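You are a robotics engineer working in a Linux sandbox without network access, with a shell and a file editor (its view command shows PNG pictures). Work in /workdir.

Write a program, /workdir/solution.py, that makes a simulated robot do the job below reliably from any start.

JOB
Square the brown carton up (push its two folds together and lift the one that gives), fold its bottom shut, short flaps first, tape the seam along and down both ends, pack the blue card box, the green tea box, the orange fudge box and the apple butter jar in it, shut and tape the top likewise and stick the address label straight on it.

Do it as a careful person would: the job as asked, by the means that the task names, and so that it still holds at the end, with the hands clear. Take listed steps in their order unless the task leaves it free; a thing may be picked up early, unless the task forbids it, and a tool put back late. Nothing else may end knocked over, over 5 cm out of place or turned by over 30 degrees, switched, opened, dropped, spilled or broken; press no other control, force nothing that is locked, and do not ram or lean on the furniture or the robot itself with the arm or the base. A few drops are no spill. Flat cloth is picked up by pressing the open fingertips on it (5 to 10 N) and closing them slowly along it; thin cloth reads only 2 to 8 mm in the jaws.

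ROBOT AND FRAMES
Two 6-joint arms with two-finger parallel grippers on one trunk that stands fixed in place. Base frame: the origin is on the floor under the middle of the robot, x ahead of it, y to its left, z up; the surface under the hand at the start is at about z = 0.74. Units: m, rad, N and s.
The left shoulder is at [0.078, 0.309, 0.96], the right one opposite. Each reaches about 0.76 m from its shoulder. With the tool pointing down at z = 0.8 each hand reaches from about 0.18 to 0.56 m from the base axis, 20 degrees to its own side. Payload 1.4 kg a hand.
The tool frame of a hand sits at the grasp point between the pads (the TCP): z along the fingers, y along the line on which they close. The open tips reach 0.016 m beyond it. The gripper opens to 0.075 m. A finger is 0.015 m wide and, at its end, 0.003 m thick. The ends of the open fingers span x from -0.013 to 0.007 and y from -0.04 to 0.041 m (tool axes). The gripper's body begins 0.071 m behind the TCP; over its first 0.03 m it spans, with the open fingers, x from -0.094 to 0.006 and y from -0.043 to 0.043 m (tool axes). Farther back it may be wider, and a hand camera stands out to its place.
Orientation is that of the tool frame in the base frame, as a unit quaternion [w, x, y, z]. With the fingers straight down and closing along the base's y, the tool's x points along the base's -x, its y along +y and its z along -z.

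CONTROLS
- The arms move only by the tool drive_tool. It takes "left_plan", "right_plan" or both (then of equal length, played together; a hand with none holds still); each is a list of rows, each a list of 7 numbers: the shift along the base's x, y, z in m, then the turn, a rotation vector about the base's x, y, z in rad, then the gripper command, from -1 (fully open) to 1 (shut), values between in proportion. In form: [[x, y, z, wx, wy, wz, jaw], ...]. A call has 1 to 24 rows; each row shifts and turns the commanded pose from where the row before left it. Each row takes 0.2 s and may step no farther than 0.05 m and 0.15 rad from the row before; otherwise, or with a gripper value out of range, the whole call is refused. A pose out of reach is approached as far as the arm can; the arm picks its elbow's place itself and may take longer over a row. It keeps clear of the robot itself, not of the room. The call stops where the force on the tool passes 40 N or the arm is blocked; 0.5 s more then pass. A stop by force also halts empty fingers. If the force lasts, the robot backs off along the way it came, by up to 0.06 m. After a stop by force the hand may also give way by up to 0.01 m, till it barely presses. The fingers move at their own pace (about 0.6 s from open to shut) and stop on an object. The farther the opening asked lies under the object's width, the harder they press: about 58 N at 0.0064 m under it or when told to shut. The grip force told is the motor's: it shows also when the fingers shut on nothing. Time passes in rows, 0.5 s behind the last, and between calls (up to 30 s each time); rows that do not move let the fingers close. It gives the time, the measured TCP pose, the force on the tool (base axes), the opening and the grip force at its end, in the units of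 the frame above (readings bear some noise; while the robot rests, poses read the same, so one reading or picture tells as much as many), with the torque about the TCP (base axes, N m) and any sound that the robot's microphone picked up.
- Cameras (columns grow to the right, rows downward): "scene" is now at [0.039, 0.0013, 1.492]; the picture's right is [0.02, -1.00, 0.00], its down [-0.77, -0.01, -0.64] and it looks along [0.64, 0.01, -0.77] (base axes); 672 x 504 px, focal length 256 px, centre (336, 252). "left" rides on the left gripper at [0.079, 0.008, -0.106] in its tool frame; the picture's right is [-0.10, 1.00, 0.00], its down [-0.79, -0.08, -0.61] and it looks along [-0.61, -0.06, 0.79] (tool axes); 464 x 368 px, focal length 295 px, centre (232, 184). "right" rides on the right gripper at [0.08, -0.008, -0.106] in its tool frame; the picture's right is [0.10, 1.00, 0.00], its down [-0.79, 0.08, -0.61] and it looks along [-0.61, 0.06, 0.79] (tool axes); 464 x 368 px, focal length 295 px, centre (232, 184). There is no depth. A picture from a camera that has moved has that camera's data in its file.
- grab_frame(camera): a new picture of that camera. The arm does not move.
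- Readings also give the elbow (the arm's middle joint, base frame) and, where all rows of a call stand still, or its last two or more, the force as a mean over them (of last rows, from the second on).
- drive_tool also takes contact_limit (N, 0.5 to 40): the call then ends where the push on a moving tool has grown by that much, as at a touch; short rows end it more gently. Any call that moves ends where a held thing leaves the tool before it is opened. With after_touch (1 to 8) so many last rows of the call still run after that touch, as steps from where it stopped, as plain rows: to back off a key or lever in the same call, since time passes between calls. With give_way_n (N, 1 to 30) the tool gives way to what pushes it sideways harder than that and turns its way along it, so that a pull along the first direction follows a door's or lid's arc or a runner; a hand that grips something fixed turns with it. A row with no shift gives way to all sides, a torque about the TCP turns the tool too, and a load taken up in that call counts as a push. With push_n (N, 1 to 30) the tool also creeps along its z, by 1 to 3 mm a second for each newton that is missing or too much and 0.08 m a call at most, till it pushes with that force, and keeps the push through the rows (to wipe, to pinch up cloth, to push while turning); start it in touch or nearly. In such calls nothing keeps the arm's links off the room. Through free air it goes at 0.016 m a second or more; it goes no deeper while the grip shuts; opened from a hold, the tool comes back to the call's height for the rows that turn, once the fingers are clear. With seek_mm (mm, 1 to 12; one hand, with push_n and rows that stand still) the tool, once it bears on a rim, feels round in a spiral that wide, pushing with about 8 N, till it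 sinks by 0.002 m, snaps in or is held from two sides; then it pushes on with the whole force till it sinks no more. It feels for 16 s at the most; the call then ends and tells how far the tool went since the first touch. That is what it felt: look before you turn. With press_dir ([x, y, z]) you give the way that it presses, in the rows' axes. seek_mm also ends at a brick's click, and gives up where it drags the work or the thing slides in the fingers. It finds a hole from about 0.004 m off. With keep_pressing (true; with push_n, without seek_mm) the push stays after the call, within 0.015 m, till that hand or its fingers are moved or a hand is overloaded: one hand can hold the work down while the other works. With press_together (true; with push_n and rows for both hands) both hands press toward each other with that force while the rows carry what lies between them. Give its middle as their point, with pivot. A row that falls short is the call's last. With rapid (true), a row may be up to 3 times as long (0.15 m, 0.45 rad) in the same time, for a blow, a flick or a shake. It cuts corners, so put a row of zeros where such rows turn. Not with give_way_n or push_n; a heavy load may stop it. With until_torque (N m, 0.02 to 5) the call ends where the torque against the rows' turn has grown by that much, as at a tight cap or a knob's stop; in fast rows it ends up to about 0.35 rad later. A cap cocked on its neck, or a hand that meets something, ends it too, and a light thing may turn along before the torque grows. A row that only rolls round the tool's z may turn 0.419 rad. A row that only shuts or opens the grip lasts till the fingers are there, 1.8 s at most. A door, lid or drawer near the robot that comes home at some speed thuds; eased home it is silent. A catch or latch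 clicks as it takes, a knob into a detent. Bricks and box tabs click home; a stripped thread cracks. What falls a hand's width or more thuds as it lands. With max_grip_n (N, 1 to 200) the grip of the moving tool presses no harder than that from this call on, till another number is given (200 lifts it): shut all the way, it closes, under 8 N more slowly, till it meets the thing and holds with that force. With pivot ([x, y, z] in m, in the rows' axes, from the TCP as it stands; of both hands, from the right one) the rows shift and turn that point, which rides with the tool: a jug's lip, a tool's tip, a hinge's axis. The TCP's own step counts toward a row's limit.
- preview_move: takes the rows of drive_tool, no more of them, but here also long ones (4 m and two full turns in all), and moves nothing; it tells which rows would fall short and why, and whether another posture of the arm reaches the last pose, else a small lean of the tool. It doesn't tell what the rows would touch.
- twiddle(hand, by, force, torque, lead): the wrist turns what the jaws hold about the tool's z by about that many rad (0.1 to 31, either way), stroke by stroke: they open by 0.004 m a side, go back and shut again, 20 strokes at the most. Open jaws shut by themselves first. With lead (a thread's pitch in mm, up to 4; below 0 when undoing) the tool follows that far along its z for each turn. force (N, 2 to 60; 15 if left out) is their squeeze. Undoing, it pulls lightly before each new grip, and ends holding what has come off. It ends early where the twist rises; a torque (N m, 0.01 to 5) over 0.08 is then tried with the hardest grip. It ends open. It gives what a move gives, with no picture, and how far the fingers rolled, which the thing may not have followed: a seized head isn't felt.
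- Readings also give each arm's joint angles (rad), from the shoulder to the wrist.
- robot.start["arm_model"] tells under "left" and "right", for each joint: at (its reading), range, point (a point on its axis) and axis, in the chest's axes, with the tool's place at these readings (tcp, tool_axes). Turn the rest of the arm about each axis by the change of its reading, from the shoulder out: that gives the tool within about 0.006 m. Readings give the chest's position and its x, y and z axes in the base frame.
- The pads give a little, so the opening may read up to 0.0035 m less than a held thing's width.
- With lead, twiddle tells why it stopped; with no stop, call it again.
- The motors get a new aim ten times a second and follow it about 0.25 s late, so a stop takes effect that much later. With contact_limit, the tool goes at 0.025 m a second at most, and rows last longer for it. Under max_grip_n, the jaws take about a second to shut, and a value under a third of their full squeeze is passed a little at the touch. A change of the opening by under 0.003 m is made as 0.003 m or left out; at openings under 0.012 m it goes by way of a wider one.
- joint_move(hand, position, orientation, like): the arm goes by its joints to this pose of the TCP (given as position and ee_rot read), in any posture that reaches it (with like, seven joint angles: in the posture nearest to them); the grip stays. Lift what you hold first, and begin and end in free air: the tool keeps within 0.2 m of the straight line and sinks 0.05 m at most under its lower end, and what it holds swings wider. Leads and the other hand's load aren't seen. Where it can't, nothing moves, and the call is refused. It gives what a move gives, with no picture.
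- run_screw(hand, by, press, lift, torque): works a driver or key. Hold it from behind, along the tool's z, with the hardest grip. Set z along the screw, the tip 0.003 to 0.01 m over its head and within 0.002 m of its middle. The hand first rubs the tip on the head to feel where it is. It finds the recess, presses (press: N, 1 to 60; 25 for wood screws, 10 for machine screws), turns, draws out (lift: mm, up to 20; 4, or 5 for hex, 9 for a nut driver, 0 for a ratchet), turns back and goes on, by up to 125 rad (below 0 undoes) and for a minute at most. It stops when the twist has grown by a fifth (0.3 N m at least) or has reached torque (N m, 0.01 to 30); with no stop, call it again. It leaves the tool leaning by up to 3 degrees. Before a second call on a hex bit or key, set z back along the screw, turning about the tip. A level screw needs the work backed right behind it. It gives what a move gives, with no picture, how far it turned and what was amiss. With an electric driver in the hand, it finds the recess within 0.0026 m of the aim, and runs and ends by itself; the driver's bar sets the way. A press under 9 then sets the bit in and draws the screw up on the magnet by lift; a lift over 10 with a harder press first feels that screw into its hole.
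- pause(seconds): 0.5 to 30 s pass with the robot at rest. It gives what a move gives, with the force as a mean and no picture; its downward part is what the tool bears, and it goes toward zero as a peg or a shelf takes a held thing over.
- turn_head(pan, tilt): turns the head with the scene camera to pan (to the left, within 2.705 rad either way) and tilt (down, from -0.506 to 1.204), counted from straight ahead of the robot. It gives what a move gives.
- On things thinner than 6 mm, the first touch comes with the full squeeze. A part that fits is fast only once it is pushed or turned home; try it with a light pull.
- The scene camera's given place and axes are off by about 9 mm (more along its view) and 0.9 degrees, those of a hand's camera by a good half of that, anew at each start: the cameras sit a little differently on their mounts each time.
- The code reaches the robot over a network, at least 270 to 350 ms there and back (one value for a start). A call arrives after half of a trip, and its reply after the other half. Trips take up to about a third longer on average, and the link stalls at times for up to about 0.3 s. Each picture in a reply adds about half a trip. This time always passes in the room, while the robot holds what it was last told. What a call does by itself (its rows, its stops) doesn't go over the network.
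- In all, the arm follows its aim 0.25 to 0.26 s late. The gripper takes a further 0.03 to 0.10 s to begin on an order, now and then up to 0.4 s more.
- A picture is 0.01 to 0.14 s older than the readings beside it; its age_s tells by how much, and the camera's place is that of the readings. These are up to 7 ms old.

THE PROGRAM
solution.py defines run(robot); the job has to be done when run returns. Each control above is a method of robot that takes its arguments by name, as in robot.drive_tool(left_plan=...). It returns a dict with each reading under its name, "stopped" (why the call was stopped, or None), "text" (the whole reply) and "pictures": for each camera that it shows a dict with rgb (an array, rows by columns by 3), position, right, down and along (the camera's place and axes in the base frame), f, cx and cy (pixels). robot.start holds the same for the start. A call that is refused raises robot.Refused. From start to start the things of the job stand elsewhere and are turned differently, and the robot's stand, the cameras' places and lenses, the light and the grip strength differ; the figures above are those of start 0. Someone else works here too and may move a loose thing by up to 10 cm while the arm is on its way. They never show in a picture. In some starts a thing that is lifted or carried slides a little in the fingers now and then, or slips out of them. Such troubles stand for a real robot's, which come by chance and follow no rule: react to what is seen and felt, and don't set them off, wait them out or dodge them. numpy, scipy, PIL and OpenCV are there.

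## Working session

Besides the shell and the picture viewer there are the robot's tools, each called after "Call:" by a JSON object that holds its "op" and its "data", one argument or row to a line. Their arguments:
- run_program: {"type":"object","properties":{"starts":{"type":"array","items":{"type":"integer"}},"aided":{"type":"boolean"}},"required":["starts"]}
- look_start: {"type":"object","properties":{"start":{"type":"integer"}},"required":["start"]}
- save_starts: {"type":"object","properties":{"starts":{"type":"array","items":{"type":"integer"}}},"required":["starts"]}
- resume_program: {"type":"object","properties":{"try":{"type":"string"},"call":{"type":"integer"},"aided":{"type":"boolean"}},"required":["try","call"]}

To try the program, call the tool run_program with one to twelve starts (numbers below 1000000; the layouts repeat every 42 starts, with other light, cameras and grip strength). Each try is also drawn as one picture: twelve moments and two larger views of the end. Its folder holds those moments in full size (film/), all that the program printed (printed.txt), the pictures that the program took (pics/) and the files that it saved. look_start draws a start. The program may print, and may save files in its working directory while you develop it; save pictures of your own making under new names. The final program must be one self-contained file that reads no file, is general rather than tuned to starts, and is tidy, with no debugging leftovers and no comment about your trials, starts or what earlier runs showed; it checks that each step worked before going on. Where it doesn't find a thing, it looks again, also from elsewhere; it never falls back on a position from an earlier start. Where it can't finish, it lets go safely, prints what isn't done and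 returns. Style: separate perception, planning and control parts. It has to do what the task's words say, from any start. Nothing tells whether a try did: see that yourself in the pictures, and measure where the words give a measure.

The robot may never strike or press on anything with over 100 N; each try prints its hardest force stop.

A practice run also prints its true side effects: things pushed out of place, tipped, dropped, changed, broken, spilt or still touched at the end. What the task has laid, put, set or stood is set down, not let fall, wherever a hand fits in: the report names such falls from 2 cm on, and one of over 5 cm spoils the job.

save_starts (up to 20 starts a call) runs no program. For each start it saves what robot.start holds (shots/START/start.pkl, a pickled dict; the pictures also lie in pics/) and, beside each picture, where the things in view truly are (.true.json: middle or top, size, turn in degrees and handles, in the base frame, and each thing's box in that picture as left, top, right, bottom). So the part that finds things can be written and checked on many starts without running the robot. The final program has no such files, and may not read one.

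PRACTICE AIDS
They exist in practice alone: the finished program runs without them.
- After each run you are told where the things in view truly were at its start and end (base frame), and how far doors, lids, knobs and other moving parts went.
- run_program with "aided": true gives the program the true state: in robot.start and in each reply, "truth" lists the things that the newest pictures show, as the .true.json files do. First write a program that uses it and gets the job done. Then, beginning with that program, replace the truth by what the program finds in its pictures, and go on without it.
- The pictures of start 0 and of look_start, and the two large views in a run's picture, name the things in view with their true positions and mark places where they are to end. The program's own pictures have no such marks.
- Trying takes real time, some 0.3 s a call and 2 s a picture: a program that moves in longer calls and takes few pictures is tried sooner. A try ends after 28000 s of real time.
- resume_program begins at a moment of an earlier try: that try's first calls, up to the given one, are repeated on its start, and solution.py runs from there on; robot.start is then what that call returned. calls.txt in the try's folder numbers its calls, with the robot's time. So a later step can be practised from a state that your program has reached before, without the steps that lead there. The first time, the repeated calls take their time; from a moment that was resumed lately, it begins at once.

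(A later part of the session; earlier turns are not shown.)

```bash
cd /workdir; cat /tmp/p2.txt | tail -7; for s in 61 49 62 59 65 58; do echo "== $s"; awk '/^# fold the bottom/,/^# tape the bottom/' runs/098_start$s/log.txt | cut -c1-80 | head -8;  awk '/^# tape the bottom/{f=1;next} f{print;exit}' runs/098_start$s/log.txt | cut -c1-80; done; cat t_fold2.py
```

```text
34  L695,188 c5 45 -17  -5 | 44 -13  36 | 47 -13  10 | 44 -13  34      gun 55 -58  20 clear  pack bGOA 54s
35 P L640,201 c2 46 -17   0 | 44 -13  36 | 47 -13  10 | 44 -13  34      gun 60 -53  30 clear aL pack BGOA 56s
36 P L588,208 c7 42 -15   0 | 44 -13  36 | 47 -13  10 | 44 -13  34      gun 58 -53  40 clear aLbL pack BGOa 53s
37  L649,215 c3 45 -15   5 | 44 -13  36 | 47 -13  10 | 44 -13  34      gun 58 -64  20 clear bLaR pack bGOA 58s
38  L759,179 c2 45 -17  -5 | 44 -13  36 | 47 -13  10 | 45 -17  34      gun 60 -58  20 clear  pack bGOA 96s
39  L703,181 c3 45 -17   0 | 44 -13  36 | 47 -13  10 | 44 -13  34      gun 60 -56  30 clear aR pack BGOA 304s
40 P L640,232 c5 45 -19  -5 | 44 -13  36 | 45 -15  10 | 44 -13  34      gun 58 -64  20 clear aL pack bGOA 111s
== 61
# fold the bottom shut 191 478s
 C 457 -156 36 up s85 [0 0 0 0]  ~ -5,3,0 
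 C 449 -151 40 up s88 [-0 38 1 0]  ~ 0,-3,1 
 C 454 -154 40 up s88 [-2 101 -1 110]  ~ -3,2,0 
Trying to fold the bottom shut: the right hand met something.
 C 486 -96 64 up s90 [0 90 0 66]  ~ -4,-0,-0 
Trying to fold the bottom shut: the right hand has no reach for the move.
 C 486 -96 64 up s90 [0 90 0 66]  ~ -4,-1,0 
== 49
# fold the bottom shut 224 500s
 C 440 -134 37 up s87 [0 0 0 0]  ~ -5,2,0 
 C 436 -132 38 up s88 [-0 38 1 0]  ~ -1,-2,1 
 C 438 -131 40 up s88 [-0 106 -1 111]  ~ -5,2,-0 
Trying to fold the bottom shut: the right hand met something.
 C 454 -71 64 up s90 [0 90 0 66]  ~ -2,-1,-1 
Trying to fold the bottom shut: the right hand has no reach for the move.
 C 454 -71 64 up s90 [0 90 0 66]  ~ -2,-1,-1 
== 62
# fold the bottom shut 230 539s
 C 437 -131 37 up s88 [0 0 0 0]  ~ -8,2,0 
 c 234 carton  7,-0,-1 
 C 437 -132 39 up s88 [-0 38 1 0]  ~ -5,-2,1 
 C 442 -135 41 up s88 [-1 101 -1 110]  ~ -7,2,0 
 c 293 carton  7,-2,-0 
# tape the bottom 342 718s
 C 461 -132 50 up s92 [90 90 90 90]  ~ -5,3,-1 
== 59
# fold the bottom shut 235 580s
 C 438 -133 37 up s87 [0 0 0 0]  ~ -6,2,1 
 c 239 carton  6,-1,-1 
 C 436 -131 39 up s87 [-0 38 1 0]  ~ -3,-2,1 
 C 442 -131 40 up s88 [-2 92 -1 110]  ~ -5,1,0 
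# tape the bottom 342 754s
 C 458 -128 48 up s92 [90 92 90 90]  ~ -4,3,-0 
== 65
# fold the bottom shut 265 627s
 C 456 -154 36 up s86 [0 0 0 0]  ~ -6,4,0 
 c 269 carton  6,-3,0 
 C 453 -154 38 up s87 [-0 38 1 1]  ~ -4,1,0 
 C 460 -157 38 up s88 [-1 88 -1 110]  ~ -6,3,-0 
 c 327 carton  5,-3,0 
# tape the bottom 372 802s
 C 462 -160 37 up s91 [90 90 90 90]  ~ -8,2,1 
== 58
# fold the bottom shut 181 421s
 C 447 -164 38 up s86 [0 0 0 0]  ~ -6,3,0 
 C 435 -154 39 up s87 [-0 38 -0 0]  ~ -2,-1,-0 
 C 439 -156 37 up s88 [-1 104 -1 110]  ~ -6,4,-1 
 c 245 carton  5,-4,0 
Trying to fold the bottom shut: the left hand met something.
 C 453 -150 51 up s90 [53 90 0 90]  ~ -7,3,0 
 c 300 carton  6,-3,-0 
 C 462 -153 51 up s92 [90 93 90 90]  ~ -7,0,0 
"""t_fold2.py RUN START lo hi near|far : angle/lever + force normal/outward"""
import dv,pickle,sys
from core import *
run=sys.argv[1]
for spec in sys.argv[2:]:
  st,lo,hi,kind=spec.split(':'); lo,hi=int(lo),int(hi)
  for _,L in dv.logs(run,st): pass
  e=[e for e in L if 'state' in e and e['n']<lo][-1]; v,S=dv.view_of(e); F=S.carton.rim; print(spec)
  for n,name,r,note in pickle.load(open(f'runs/{run}_start{st}/calls.pkl','rb')):
    if not lo<=n<=hi or name!='drive_tool': continue
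    P={a:Frame(*a.chain(dv.joints(r,a))[:2]) for a in ARMS}
    pr=F.local(P[RIGHT].place(V(0,-.0375,.016)))*1e3; pl=F.local(P[LEFT].place(V(0,.028,.016)))*1e3
    fr,fl=(-F.axes.T@r[a.name+'_force'] for a in (RIGHT,LEFT))
    s,p,f,h,g=(1,pr,fr,pl,fl) if kind=='near' else (-1,pl,fl,pr,fr)
    u,w=81.7+s*p[0],p[2]; a=np.arctan2(u,w); N=s*f[0]*np.cos(a)-f[2]*np.sin(a); T=s*f[0]*np.sin(a)+f[2]*np.cos(a)
    print(n,'%d/%d y%d N%.1f T%.1f Y%.1f M%.2f'%(np.degrees(a),np.hypot(u,w),p[1],N,T,f[1],N*np.hypot(u,w)/1e3),'| hold %d,%d,%d'%tuple(h),'F %d,%d,%d'%tuple(g))
```

```bash
cd /workdir && wc -l src/*.py && cat t_fold2.py && sed -n 1,400p src/60_scripts.py
```

```text
   149 src/10_geometry.py
   145 src/20_robot.py
   268 src/30_things.py
   412 src/40_perception.py
   236 src/50_planning.py
   492 src/60_scripts.py
   132 src/65_places.py
   223 src/70_control.py
   111 src/75_eye.py
   602 src/80_job.py
    70 src/hook.py
  2840 total
"""t_fold2.py RUN START lo hi near|far : angle/lever + force normal/outward"""
import dv,pickle,sys
from core import *
run=sys.argv[1]
for spec in sys.argv[2:]:
  st,lo,hi,kind=spec.split(':'); lo,hi=int(lo),int(hi)
  for _,L in dv.logs(run,st): pass
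  e=[e for e in L if 'state' in e and e['n']<lo][-1]; v,S=dv.view_of(e); F=S.carton.rim; print(spec)
  for n,name,r,note in pickle.load(open(f'runs/{run}_start{st}/calls.pkl','rb')):
    if not lo<=n<=hi or name!='drive_tool': continue
    P={a:Frame(*a.chain(dv.joints(r,a))[:2]) for a in ARMS}
    pr=F.local(P[RIGHT].place(V(0,-.0375,.016)))*1e3; pl=F.local(P[LEFT].place(V(0,.028,.016)))*1e3
    fr,fl=(-F.axes.T@r[a.name+'_force'] for a in (RIGHT,LEFT))
    s,p,f,h,g=(1,pr,fr,pl,fl) if kind=='near' else (-1,pl,fl,pr,fr)
    u,w=81.7+s*p[0],p[2]; a=np.arctan2(u,w); N=s*f[0]*np.cos(a)-f[2]*np.sin(a); T=s*f[0]*np.sin(a)+f[2]*np.cos(a)
    print(n,'%d/%d y%d N%.1f T%.1f Y%.1f M%.2f'%(np.degrees(a),np.hypot(u,w),p[1],N,T,f[1],N*np.hypot(u,w)/1e3),'| hold %d,%d,%d'%tuple(h),'F %d,%d,%d'%tuple(g))
# ======================================================================================
# Planning: the moves of each step
# ======================================================================================

UNKNOWN_ROOM = Room([BASE.box((0.1, -1, 0), (1.2, 1, 0.83)), BASE.box((0.56, -0.6, 0), (1.2, 0.1, 1.02))], [])


def posture(arm, joints):
    return Path(arm, *arm.chain(joints)[:2], spot=NIL)


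def showing_postures(arm, view, room):
    """Postures in which the shut fingers' tip is seen, clear of the arm, against a plain ground."""
    random = np.random.default_rng(0)
    tips = random.uniform((0.24, -0.2, 0.86), (0.52, 0.42, 1.0), (12000, 3)) * (1, arm.side, 1) + (0, -0.1, 0)
    turns = Rotation.random(len(tips), random).as_matrix()
    joints, margin = arm.solve(tips - turns @ TIP, turns)
    fine = (margin > 0.15) & (turns[:, 2, 2] < 0) & view.plain()[view.pixels(tips)]
    joints, rays = joints[fine], (view.origin - tips[fine]) / length(view.origin - tips[fine])[:, None]
    centres, radii = arm.balls(joints)
    apart = length(np.cross(centres - tips[fine, None], rays[:, None])) - radii
    return joints[(apart[:, FINGER_BALLS:].min(1) > 0.022) & (room.clearance(arm, joints) > 0.04)]


def plan_retreat(here, room):
    """A short, straight way into the open that comes no nearer to anything."""
    back, up, near, distance = choices((0, 0.5, 1), (0.2, 1), (0, 0.5), (0.06, 0.11, 0.16))
    ways = vectors(-near, 0, up) - back[..., None] * here.turns[0][:, 2]
    path = here.shifted(ways * (distance * np.linspace(0, 1, 6) / length(ways))[..., None])
    joints, margin = path.joints()
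    clear = room.solid().clearance(here.arm, joints, here.gaps[0], here.held)
    costs = (0.04 * distance[:, 0] + 2 * (clear[:, 0] - clear.min(1)) + np.maximum(0.05 - clear[:, -1], 0)
             + 0.002 * np.abs(back - up + near)[:, 0] + np.maximum(0.03 - margin[:, 1:].min(1), 0))
    return path[costs.argmin(), -1:]


def tilted(lean, left=0.0, roll=0.0):
    """Tool axes: straight down, rolled, then tilted to point to the left and away from the robot."""
    return Ry(-lean) @ Rx(left) @ Rz(roll) @ DOWN


def downward(force):
    return vectors(0, 0, -np.asarray(force))


def plan_peek(point, room):
    """The right hand's camera looks steeply down at a point, past the fingers."""
    camera, sight = V(0.08, -0.008, -0.106), V(-0.385, 0.04, 0.922)
    turns = tilted(*choices((-20, 0, 20, 40), (-20, 0, 20), range(-90, 91, 45)))
    return choose(12 * (1 + (turns @ sight)[..., 2]), (room, Path(RIGHT, point, turns, OPEN, spot=camera + 0.34 * sight)))


def plan_leaflet_push(leaflet, distance, room):
    """The right fingertips push the board back by its middle, low down."""
    target = replace(leaflet, x=leaflet.x + distance)
    lean, = choices((35, 50, 65))
    spot = leaflet.frame.child(NIL, Ry(leaflet.LEAN)).at(0, 0, 0.06)
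    path = Path(RIGHT, spot + vectors(V(-0.03, -0.015, distance, distance - 0.03), 0, V(0.04, 0, 0, 0.03)), tilted(lean))
    return (choose(lean / 30, (room.touching(*leaflet.boxes()), path[:, :2]), (room.touching(*target.boxes()), path[:, 2:]))
            + sweep(room, target.points()))


def plan_drag(flat, target, room, arms=ARMS):
    """Slide the flat carton under a fingertip of each hand or, less exactly, under both of one hand."""
    frames = flat.toward(target, V(0, 0, 0, 0.25, 0.5, 0.75, 1, 1, 1))
    points = frames.place(flat.frame.local(flat.points())[:, None])
    space = room.space(points).min(0)
    if space.min() < min(space[0], space[-1], 0.01) - 0.002:
        raise Setback('there is no room to slide the carton')
    above = V(0.052, 0.008, 0, 0, 0, 0, 0, 0.008, 0.052)
    heights, pressing = 0.008 + above + (above > 0) * Carton.WIDE * sind(flat.shear - 2), above == 0
    both = len(arms) - 1
    lean, over, roll, x, inward = choices((0, 15, 28), (0, 20 * both), V(-45, 0, 45) * both, (-0.07, -0.01, 0.05), (-0.02, 0.04))
    plan = Plan(moved=[points])
    for arm in arms:
        path = Path(arm, vectors(x, (0.15 * both - inward) * arm.side - 0.08, heights), tilted(lean, -arm.side * over, roll),
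                    0 if both else OPEN, downward((7 if both else 13) * pressing)).within(frames)
        plan += choose((lean / 25) ** 2 + (over / 25) ** 2 + (roll / 100) ** 2 + 3 * abs(x) + 5 * abs(inward),
                       (room.beside(*plan), path))
    return plan


NUDGE = 0.008                           # how far the left fingertip pushes the carton as it finds the ledge


def plan_squaring(flat, room, most=137):
    """The left fingertip pins the ledge of the lower flap; the right one pushes the far fold up."""
    lead = -Carton.WALL / 2 - Carton.FLAP
    lean, left, y, eased = choices((30, 26), (-20, -30, -40, -48), (-0.02, 0.005, 0.025), (0, 8))

    def pin(ahead, heights, pushes=NIL, upright=0):
        """Once it pins the ledge, the hand leans back out of the way of the flaps."""
        turn = Rx(left) @ tilted(lean - eased * upright, 0, -90)
        return room, Path(LEFT, vectors(lead + np.array(ahead), y, heights), turn, 0, pushes).within(flat.frame)
    plan = choose((30 - lean) / 2.5 + eased / 10 + ((left + 20) / 40) ** 2 + 15 * (y + 0.02),
                  pin(-0.015, V(0.06, 0.006, 0), downward([0, 0, 12]), 1),
                  pin([-0.015, NUDGE + 0.004], 0.006, upright=V(1, 0)),
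                  pin([NUDGE + 0.004], 0.003, downward(12)),
                  pin([0.012, -0.005, -0.008, -0.02], V(0.007, 0.03, 0.12, 0.19), upright=V(0, 1, 1, 1)))

    lean, roll = choices((0, -8, 8, 16), (0, -25, 25))
    shared = room.beside(plan.paths[2])

    def fold(shear, clear=0.0, force=0.0):
        over = ramp(shear, 100, 130)
        y = -0.11 - 0.16 * cosd(shear) - 0.0035 * sind(shear) + over * 0.015 * cosd(shear) - 0.002 * (1 - over)
        z = 0.0035 + 0.16 * sind(shear) - 0.0035 * cosd(shear) - over * 0.015 * sind(shear) - 0.012 * (1 - over)
        points = vectors(lead + 0.02 + 0.06 * over, y - clear, np.maximum(z, 0) + np.maximum(clear - 0.015, 0) * 3)
        return shared, Path(RIGHT, points, tilted(lean, 22, roll), 0, vectors(0, force, 0)).within(flat.frame)
    start = flat.shear if flat.shear > 12 else 0.0
    arc = np.r_[start + V(2, 5, 8, 12, 16), np.arange(start + 22, most, 8), most]
    plan += choose((lean / 10) ** 2 + (roll / 25) ** 2,
                   fold(start, V(0.035, 0.015, 0.011, -0.004), V(0, 0, 0, 6 if start == 0 else 0)),
                   fold(arc, 0, np.interp(arc, (0, 20, 60), (6, 5, 1.5))),
                   fold(np.r_[np.linspace(most, 75, 7), 75], V(0, 0, 0, 0, 0, 0, 0, 0.025)))
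    shapes = np.vstack([replace(flat, shear=shear).points() for shear in (2, 60, 100, most)])
    return plan + sweep(room, shapes + flat.frame.along(NUDGE, 0, 0))


def plan_raising(tube, target, room, first=28):
    """The left hand hooks the upper lead flap of the lying carton, pinches it and stands the carton on its tail."""
    tail = Carton.WALL / 2 + (0.002 if tube.tail_shut else Carton.FLAP)
    long, high = tail + Carton.WALL / 2 + Carton.FLAP, Carton.WIDE + Carton.CARD
    askew, last, along = choices((0, 25, 38, 50), (88, 81), (0, 0.04))
    hinge = vectors(Carton.FLAP - long, along, high - Carton.CARD / 2)
    turn = Rz(-askew) @ tilted(90, 0, -90)

    def tipped(angles, shares, lift=0.0):
        """Frames on the edge on which the carton stands."""
        frames = tube.toward(target, shares)
        return frames.child(vectors(tail * (1 - shares) - high / 2 * shares, 0, lift), Ry(angles))

    def slack(angles):
        """The lift that keeps the tail off the table even if it lags."""
        lagging = np.clip(heading(V(high, long, 0)), angles - 16, angles)
        return 0.008 + long * (sind(lagging) - sind(angles)) + high * (cosd(lagging) - cosd(angles))

    def phase(angles, shares, lift=0.0, over=0.0, back=0.0, gap=OPEN):
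        """The hand tips from its first to its last pitch; beyond that the flap bends."""
        edge = tipped(angles, shares, lift).place(hinge) + tipped(np.minimum(angles, last), shares).along(-Carton.FLAP, 0, 0)
        points = vectors(0.012, 0, over) - np.asarray(back)[..., None] * turn[..., 2]
        return room, Path(LEFT, points, turn, gap, spot=NIL).within(Frame(edge, tipped(np.clip(angles, first, last), shares).axes))
    parts = np.linspace(0, 1, 7)
    gaps = np.interp(parts, (0, 0.5, 1), (OPEN, 0.022, 0.014))      # narrow before the carton topples by itself
    rising, shares = first + (last - first) * parts, sind(90 * parts)
    plan = choose((askew / 55) ** 2 + (88 - last) / 7 + 12 * along,
                  phase(0, 0, over=V(0.02, 0.025), back=V(0.06, 0)),
                  phase(first * parts, 0, over=gaps / 2 - 0.0015, gap=gaps),
                  phase(first, 0, over=0.002, gap=0),
                  phase(rising, shares, slack(rising), gap=0),
                  phase(last + (90 - last) * parts, 1, slack(last) * (1 - parts) - 0.006 * parts, gap=0),
                  phase(90, 1, over=0.012, back=V(0, 0.045)))
    body = tube.frame.child(V(tail, 0, 0)).local(tube.points())
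    return plan + sweep(room, tipped(np.r_[first / 2, first + (90 - first) * parts], np.r_[0, shares]).place(body[:, None]))


def plan_ends(frames, room, rise=0.05):
    """Clamp the carton's end walls between the edges of the outer pads and take it through frames."""
    plan = Plan()
    first, last = (Frame(frames.origin[i], frames.axes[i]) for i in (0, -1))
    for arm in ARMS:
        inward, lean = choices((35, 28, 42), range(-10, 61, 10))

        def phase(frame, out, up=0.0, force=0.0):
            return room, Path(arm, vectors(0, arm.side * (Carton.LONG / 2 + 0.0018 + out), up),
                              tilted(lean, -arm.side * inward), OPEN, vectors(0, -arm.side * force, 0.13 * force),
                              (0, arm.side * OPEN / 2, 0.014)).within(frame)
        plan += choose((inward - 35) ** 2 / 100 + (lean / 70) ** 2,
                       phase(first, V(0.03, 0.015, 0, 0), V(rise, 0, 0, 0), V(0, 0, 0, 5)),
                       phase(frames, 0, 0, 5),
                       phase(last, V(0, 0.015, 0.03), V(0, 0, rise)))
        room = room.beside(plan.paths[1])
    return plan


def plan_tumble(carton, tube, room):
    """Lift the carton by its upper near corners, so that it swings over, and lay it on its far wall."""
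    angles = np.arange(0, 91, 7.5)
    shares = ramp(angles, 5, 45)
    half = (Carton.WIDE + Carton.CARD) / 2
    lift = np.interp(angles, (0, 15, 40, 50, 85, 90), (0, 0.01, 0.01, -0.003, -0.003, 0))
    pivots = carton.toward(tube, shares).child(
        vectors(half * (1 - shares) - (Carton.WALL / 2 + Carton.FLAP) * shares, 0, lift))
    tipped = pivots.child(NIL, Ry(angles))
    grips = Frame(tipped.at(0.022 - 2 * half, 0, carton.rim.origin[2] - TABLE_Z - 0.02), pivots.axes)
    body = carton.frame.child(V(half, 0, 0)).local(carton.points())
    return plan_ends(grips, room) + sweep(room, tipped.place(body[:, None]))


def plan_shift(carton, target, room):
    """Slide the shut carton along the table."""
    frames = carton.toward(target, np.linspace(0, 1, 5))
    return (plan_ends(frames.child(V(0, 0, carton.rim.origin[2] - TABLE_Z - 0.025)), room)
            + sweep(room, frames.place(carton.frame.local(carton.points())[:, None])))


def flap_keys(outward, rest, angles, lever, along, clear=0.005, force=1.0):
    """Points, in the rim's frame, and pushes of a fingertip behind the flap that rests on the given side."""
    short = outward[1] != 0
    hinge = outward * (Carton.LONG if short else Carton.WIDE) / 2 - short * 0.004 * UP
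    angles, lever, along, clear, force = (np.asarray(value, float)[..., None]
                                          for value in (angles, lever, along, clear, force))
    blade, back = cosd(angles) * UP - sind(angles) * outward, cosd(angles) * outward + sind(angles) * UP
    moment = (0.28 + 0.05 * np.radians(angles) if short else 0.41) * ramp(angles - rest, -4, 14 + 0.45 * rest)
    if rest < 45:
        push = force * moment / lever * (0.1 * ramp(angles, 90, 60) * blade - back)     # lest the tip slide to the hinge
    else:
        push = force * moment / lever * -UP / np.maximum(sind(angles), 0.7)             # nothing may be holding the carton
    return hinge + along * np.abs(np.cross(outward, UP)) + lever * blade + clear * back, push


NEAR, FAR, TO_LEFT, TO_RIGHT = V(-1, 0, 0), V(1, 0, 0), V(0, 1, 0), V(0, -1, 0)


def steadied(carton):
    return replace(carton, shear=90, right=38)


def plan_steadying(carton, target, room):
    """The right hand pinches its short flap, slides the carton to its place and folds the flap part way.

    That keeps the carton square; pushed on its flaps alone, it would fold flat again.
    """
    lean, along = choices((15, 5, 25), (0, -0.02, 0.02))
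    frames = carton.toward(target, np.linspace(0, 1, 4)).child(carton.frame.local(carton.rim.origin))

    def phase(rim, angle, gap, rise=0.0):
        flap = rim.child(V(0, -Carton.LONG / 2, -0.004), Rx(-angle))
        return Path(RIGHT, vectors(along, 0, Carton.FLAP - 0.011 + rise), tilted(lean), gap, spot=NIL).within(flap)
    boxes = replace(target, near=0, far=0).boxes()
    placed = room.touching(*boxes[:5], boxes[6])
    return (choose(((lean - 15) / 20) ** 2,
                   (room.touching(*carton.boxes()), phase(carton.rim, carton.right, 0.06, V(0.045, 0))),
                   (room, phase(frames, carton.right, 0)),
                   (placed, phase(target.rim, V(12, 24, 36, 48, steadied(target).right), 0)),
                   (placed, phase(target.rim, V(33, 29), 0.03, V(0, 0.045))))
            + sweep(room, frames.place(carton.rim.local(carton.points())[:, None])))


HOLD_GAP = 0.056


def plan_short_flaps(carton, room, *beside):
    """The left hand, astride the far flap, folds its short flap and holds it; the right bends its one well over."""
    rim, boxes = carton.rim, replace(carton, near=0, far=0).boxes()
    room = room.touching(*boxes[:4], boxes[4])
    askew, last = choices((0, -7, 7), (70, 64))

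    def left(angle, clear=0.004, force=1.0, outside=0.012, extra=NIL):
        lever = np.interp(angle, (0, 90), (0.062, 0.047))
        points, pushes = flap_keys(TO_LEFT, carton.left, angle, lever, Carton.WIDE / 2 + outside - HOLD_GAP, clear, force)
        turn = Rz(askew) @ tilted(0, -60 - (last - 60) * ramp(angle, 0, 90), -90)
        return room.beside(*beside), Path(LEFT, points, turn, HOLD_GAP, pushes + extra, (0.003, -HOLD_GAP / 2, 0.016)).within(rim)
    angles = np.linspace(-6, 90, 11)
    plan = choose((askew / 7) ** 2 + (70 - last) / 4, left(V(-6, -6), V(0.045, 0.015)), left(angles),
                  left(V(102), force=0, outside=0.005, extra=downward(15)))

    lean, inward, upright, roll = choices((15, 30, 45), (45, 32, 20), (8, 18), (90, 70, 50))
    shared = room.touching(boxes[6]).beside(plan.paths[2])

    def right(angle, clear=0.005, force=1.0, shift=NIL):
        share = np.interp(angle, (0, 90, 140), (0, 0.6, 1))
        lever = np.interp(angle, (100, 150), (0.055, 0.062))
        points, pushes = flap_keys(TO_RIGHT, 24, angle, lever, share * (upright - 8) / 500, clear, force)
        turn = tilted(lean + (upright - lean) * share, inward + (10 - inward) * ramp(angle, 30, 140), roll)
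        return shared, Path(RIGHT, points + shift, turn, 0, pushes).within(rim)
    return plan + choose((lean / 60) ** 2 + ((45 - inward) / 25) ** 2 + ((90 - roll) / 50) ** 2,
                         right(V(10, 10), V(0.025, 0.012), 0, shift=np.outer((0.04, 0), UP)),
                         right(angles[2:]),
                         right(np.arange(100, 157, 8)),
                         right(V(145, 125, 100, 80, 70), V(0.005, 0.005, 0.005, 0.005, 0.03), 0))


def plan_long_flaps(carton, room, *beside):
    """The right hand folds the near flap and stays astride its edge; the left folds the far one and holds both."""
    rim, boxes = carton.rim, replace(carton, far=0).boxes()
    angles = np.r_[-6, np.arange(0, 91, 10)]
    left_by, = choices((0, 10, -10, -20))
    shared = room.touching(*boxes[:4], boxes[6]).beside(*beside)

    def right(angle, clear=0.003, force=1.0, extra=NIL, shift=NIL):
        lever = np.interp(angle, (30, 90), (0.063, 0.05))
        points, pushes = flap_keys(NEAR, carton.near, angle, lever, np.interp(angle, (35, 90), (0.03, 0.0)), clear, force)
        return shared, Path(RIGHT, points + shift, Rz(left_by) @ tilted(45, 0, 90), OPEN, pushes + extra,
                            (0, -OPEN / 2, 0.016)).within(rim)
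    plan = choose((left_by / 12) ** 2,
                  right(V(-6, -6), V(0.035, 0.015), shift=np.outer((0.04, 0), UP)),
                  right(angles),
                  right(V(90), 0.002, 0, downward(14)),
                  right(V(90, 90), V(0.01, 0.05), 0, shift=np.outer((0.005, 0.03), NEAR)))

    askew, left_by = choices((0, -15, 15, -30), (-48, -40, -56))
    shared = room.touching(*boxes[:4]).beside(plan.paths[2])

    def left(angle, clear=0.003, force=1.0, extra=NIL):
        points, pushes = flap_keys(FAR, carton.far, angle, np.interp(angle, (45, 90), (0.055, 0.057)), 0.06, clear, force)
        return shared, Path(LEFT, points, Rz(askew) @ tilted(0, left_by, -90), HOLD_GAP,
                            pushes + extra, (0, HOLD_GAP / 2, 0.016)).within(rim)
    plan += choose((askew / 20) ** 2 + ((left_by + 48) / 12) ** 2,
                   left(V(-6), 0.01), left(angles), left(V(90), 0.002, 0, downward(17)))
    hold = plan.paths[-1]
    plan.paths[-1] = replace(hold, points=hold.tcp() + hold.turns @ TIP, spot=TIP)
    return plan


def plan_holding(carton, room):
    """The left hand presses down the long flaps, which may have sprung back."""
    askew, left_by = choices((0, -15, 15, -30), (-48, -40, -56))
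    path = Path(LEFT, vectors(-0.002, 0.06, V(0.085, 0.05, 0.002, 0.002)), Rz(askew) @ tilted(0, left_by, -90), HOLD_GAP,
                downward([0, 0, 0, 17])).within(carton.rim)
    return choose((askew / 20) ** 2 + ((left_by + 48) / 12) ** 2, (room.touching(*carton.boxes()[:4]), path))


GUN_GRASP = Frame(V(-0.197, 0.0325, Gun.MIDDLE - 0.004), tilted(8, 0, 180))
GUN_GAP = 0.062


def in_hand(thing, grasp):
    """Points of a thing in the frame of the tool that has it by the given grasp."""
    return grasp.local(thing.frame.local(thing.points(0.06)))


def grasping(arm, frame, grasp, gap, *rises):
    """The tool at a grasp of the thing with the given frame, raised by each of the heights."""
    return Path(arm, grasp.origin, grasp.axes, gap, spot=NIL).within(frame).shifted(np.outer(rises, UP))


def plan_gun_lift(gun, room):
    """Take the gun by its handle, as it is held for taping."""
    grasp = Frame(GUN_GRASP.origin[None, None], GUN_GRASP.axes)
    held = in_hand(gun, GUN_GRASP)
    return choose([0], (room.touching(*gun.boxes()[1:]), grasping(RIGHT, gun.frame, grasp, GUN_GAP, 0.09, 0)),
                  (room, replace(grasping(RIGHT, gun.frame, grasp, 0, 0.02, 0.1), held=held)))


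def plan_gun_slide(gun, target, room):
    """Slide the gun along the table by its handle."""
    roll, lean = choices((0, 180), (10, 22, 35))
    grasp = Frame(GUN_GRASP.origin + vectors(-0.03 * (roll == 0), 0, 0), tilted(lean, 0, roll))
    frames = gun.toward(target, np.linspace(0, 1, 9))
    return (choose((lean / 30) ** 2, (room.touching(*gun.boxes()[1:]), grasping(RIGHT, gun.frame, grasp, GUN_GAP, 0.09, 0)),
                   (room, grasping(RIGHT, frames, grasp, 0, 0.002)),
                   (room, grasping(RIGHT, target.frame, grasp, GUN_GAP, 0, 0.09)))
            + sweep(room, frames.place(gun.frame.local(gun.points(0.03))[:, None])[:, 1:]))


def plan_gun_pull(gun, room):
    """Reach over the handle of a gun that is too far off and draw it nearer."""
    lean, askew = choices((20, 30, 40, 50), (0, -15, 15))
    handle = gun.handle().at(0.03, 0, 0)
    side = -np.sign(gun.frame.local(RIGHT.root)[1])
    turn = Rz(heading(handle - RIGHT.root) + askew) @ tilted(lean)
    across = side * (0.012 + sind(lean) / cosd(lean) * V(-0.01, 0.024, 0.024, 0.024, -0.01)
                     + V(0.014, 0.014, -0.05, -0.038, -0.038))
    path = Path(RIGHT, handle + gun.frame.along(0, across, V(0.045, -0.008, -0.008, -0.008, 0.045)), turn)
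    return choose((lean / 30) ** 2 + (askew / 20) ** 2, (room.touching(*gun.boxes()), path[:, :2]), (room, path[:, 2:]))


def plan_taping(carton, grasp, room):
    """Roll the tape up the right wall, along the seam and down the left wall, where it is cut."""
    rim, top = carton.rim, replace(carton, near=90, right=90, far=90, left=90).boxes()[:8]
    wall = Carton.LONG / 2 + 0.015
    upright = np.array([(0, 0, -1), (0, -1, 0), (-1, 0, 0)], float)
    held = in_hand(Gun(0, 0, 0), grasp)
    room = room.touching(*top)
    lowest, = choices((45, 48, 55))

    def phase(*keys):
        y, z, share, sideways, down = np.array(keys, float).T
        turn = Rx((lowest - 92) * share + 2) @ upright @ grasp.axes
        return room, Path(RIGHT, vectors(0, y, z), turn, 0, vectors(0, sideways, -down),
                          grasp.local(Gun.MIDDLE * UP), held).within(rim)
    plan = choose((lowest - 45) / 2,
                  phase((-wall - 0.035, 0.03, 0, 0, 0), (-wall - 0.03, -0.05, 0, 0, 0), (-wall - 0.008, -0.053, 0, 0, 0)),
                  phase(*[(-wall, -0.053, 0, 1.5, 0)] * 2),
                  phase((-wall, -0.053, 0, 4.5, 0), (-wall, -0.011, 0, 4.5, 0)),
                  phase((-wall - 0.004, -0.008, 0, 0, 0), (-wall - 0.004, 0.012, 0, 0, 0), (-0.118, 0.02, 0, 0, 0),
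                        (-0.105, 0.02, 0, 0, 0)),
                  phase((-0.105, 0.014, 0, 0, 6), (-0.03, 0.014, 0.05, 0, 6)),
                  phase((0.08, 0.014, 0.8, 0, 6), (0.098, 0.014, 0.8, 0, 6), (0.098, 0.014, 0.8, 0, 1.5)),
                  phase((0.1, 0.018, 0.8, 0, 0), (0.122, 0.018, 0.85, 0, 0), (wall + 0.006, 0.005, 0.9, 0, 0),
                        (wall + 0.006, -0.008, 1, 0, 0)),
                  phase((wall, -0.008, 1, -4.5, 0), (wall, -0.05, 1, -4.5, 0), (wall, -0.05, 0.65, -4.5, 0)),
                  phase((wall + 0.015, -0.04, 0.8, 0, 0), (wall + 0.015, 0.05, 0.6, 0, 0), (-0.12, 0.06, 0, 0, 0)))

    toward, tilt, roll, y = choices((45, 30, 60, 75), (45, 60), range(0, 360, 45), (0.05, 0.02))
    press = Path(LEFT, vectors(0.06, y, V(0.035, 0.008, 0.002)), Rz(toward) @ tilted(-tilt, 0, roll), 0,
                 downward([0, 0, 20])).within(rim)
    gun = plan.paths[4][-1:] + plan.paths[5][:1]
    return plan + choose(10 * (0.05 - y) + (tilt - 45) / 50, (room.beside(gun.divided([4]), *plan.paths[6:]), press))


def good_grasp(good, spin, lean, left=0.0, deepest=0.022):
    depth = min(good.size[2] - 0.004, deepest) - 0.03 * np.abs(sind(left)) * (good.size[2] < 0.03)
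    turn = Rz(spin) @ tilted(lean, left)
    return Frame(vectors(0, 0, good.size[2] - depth) - turn @ TIP, turn)


def with_held(plan, good):
    """The plan of taking a good and carrying it, with the good in the hand on its middle paths."""
```

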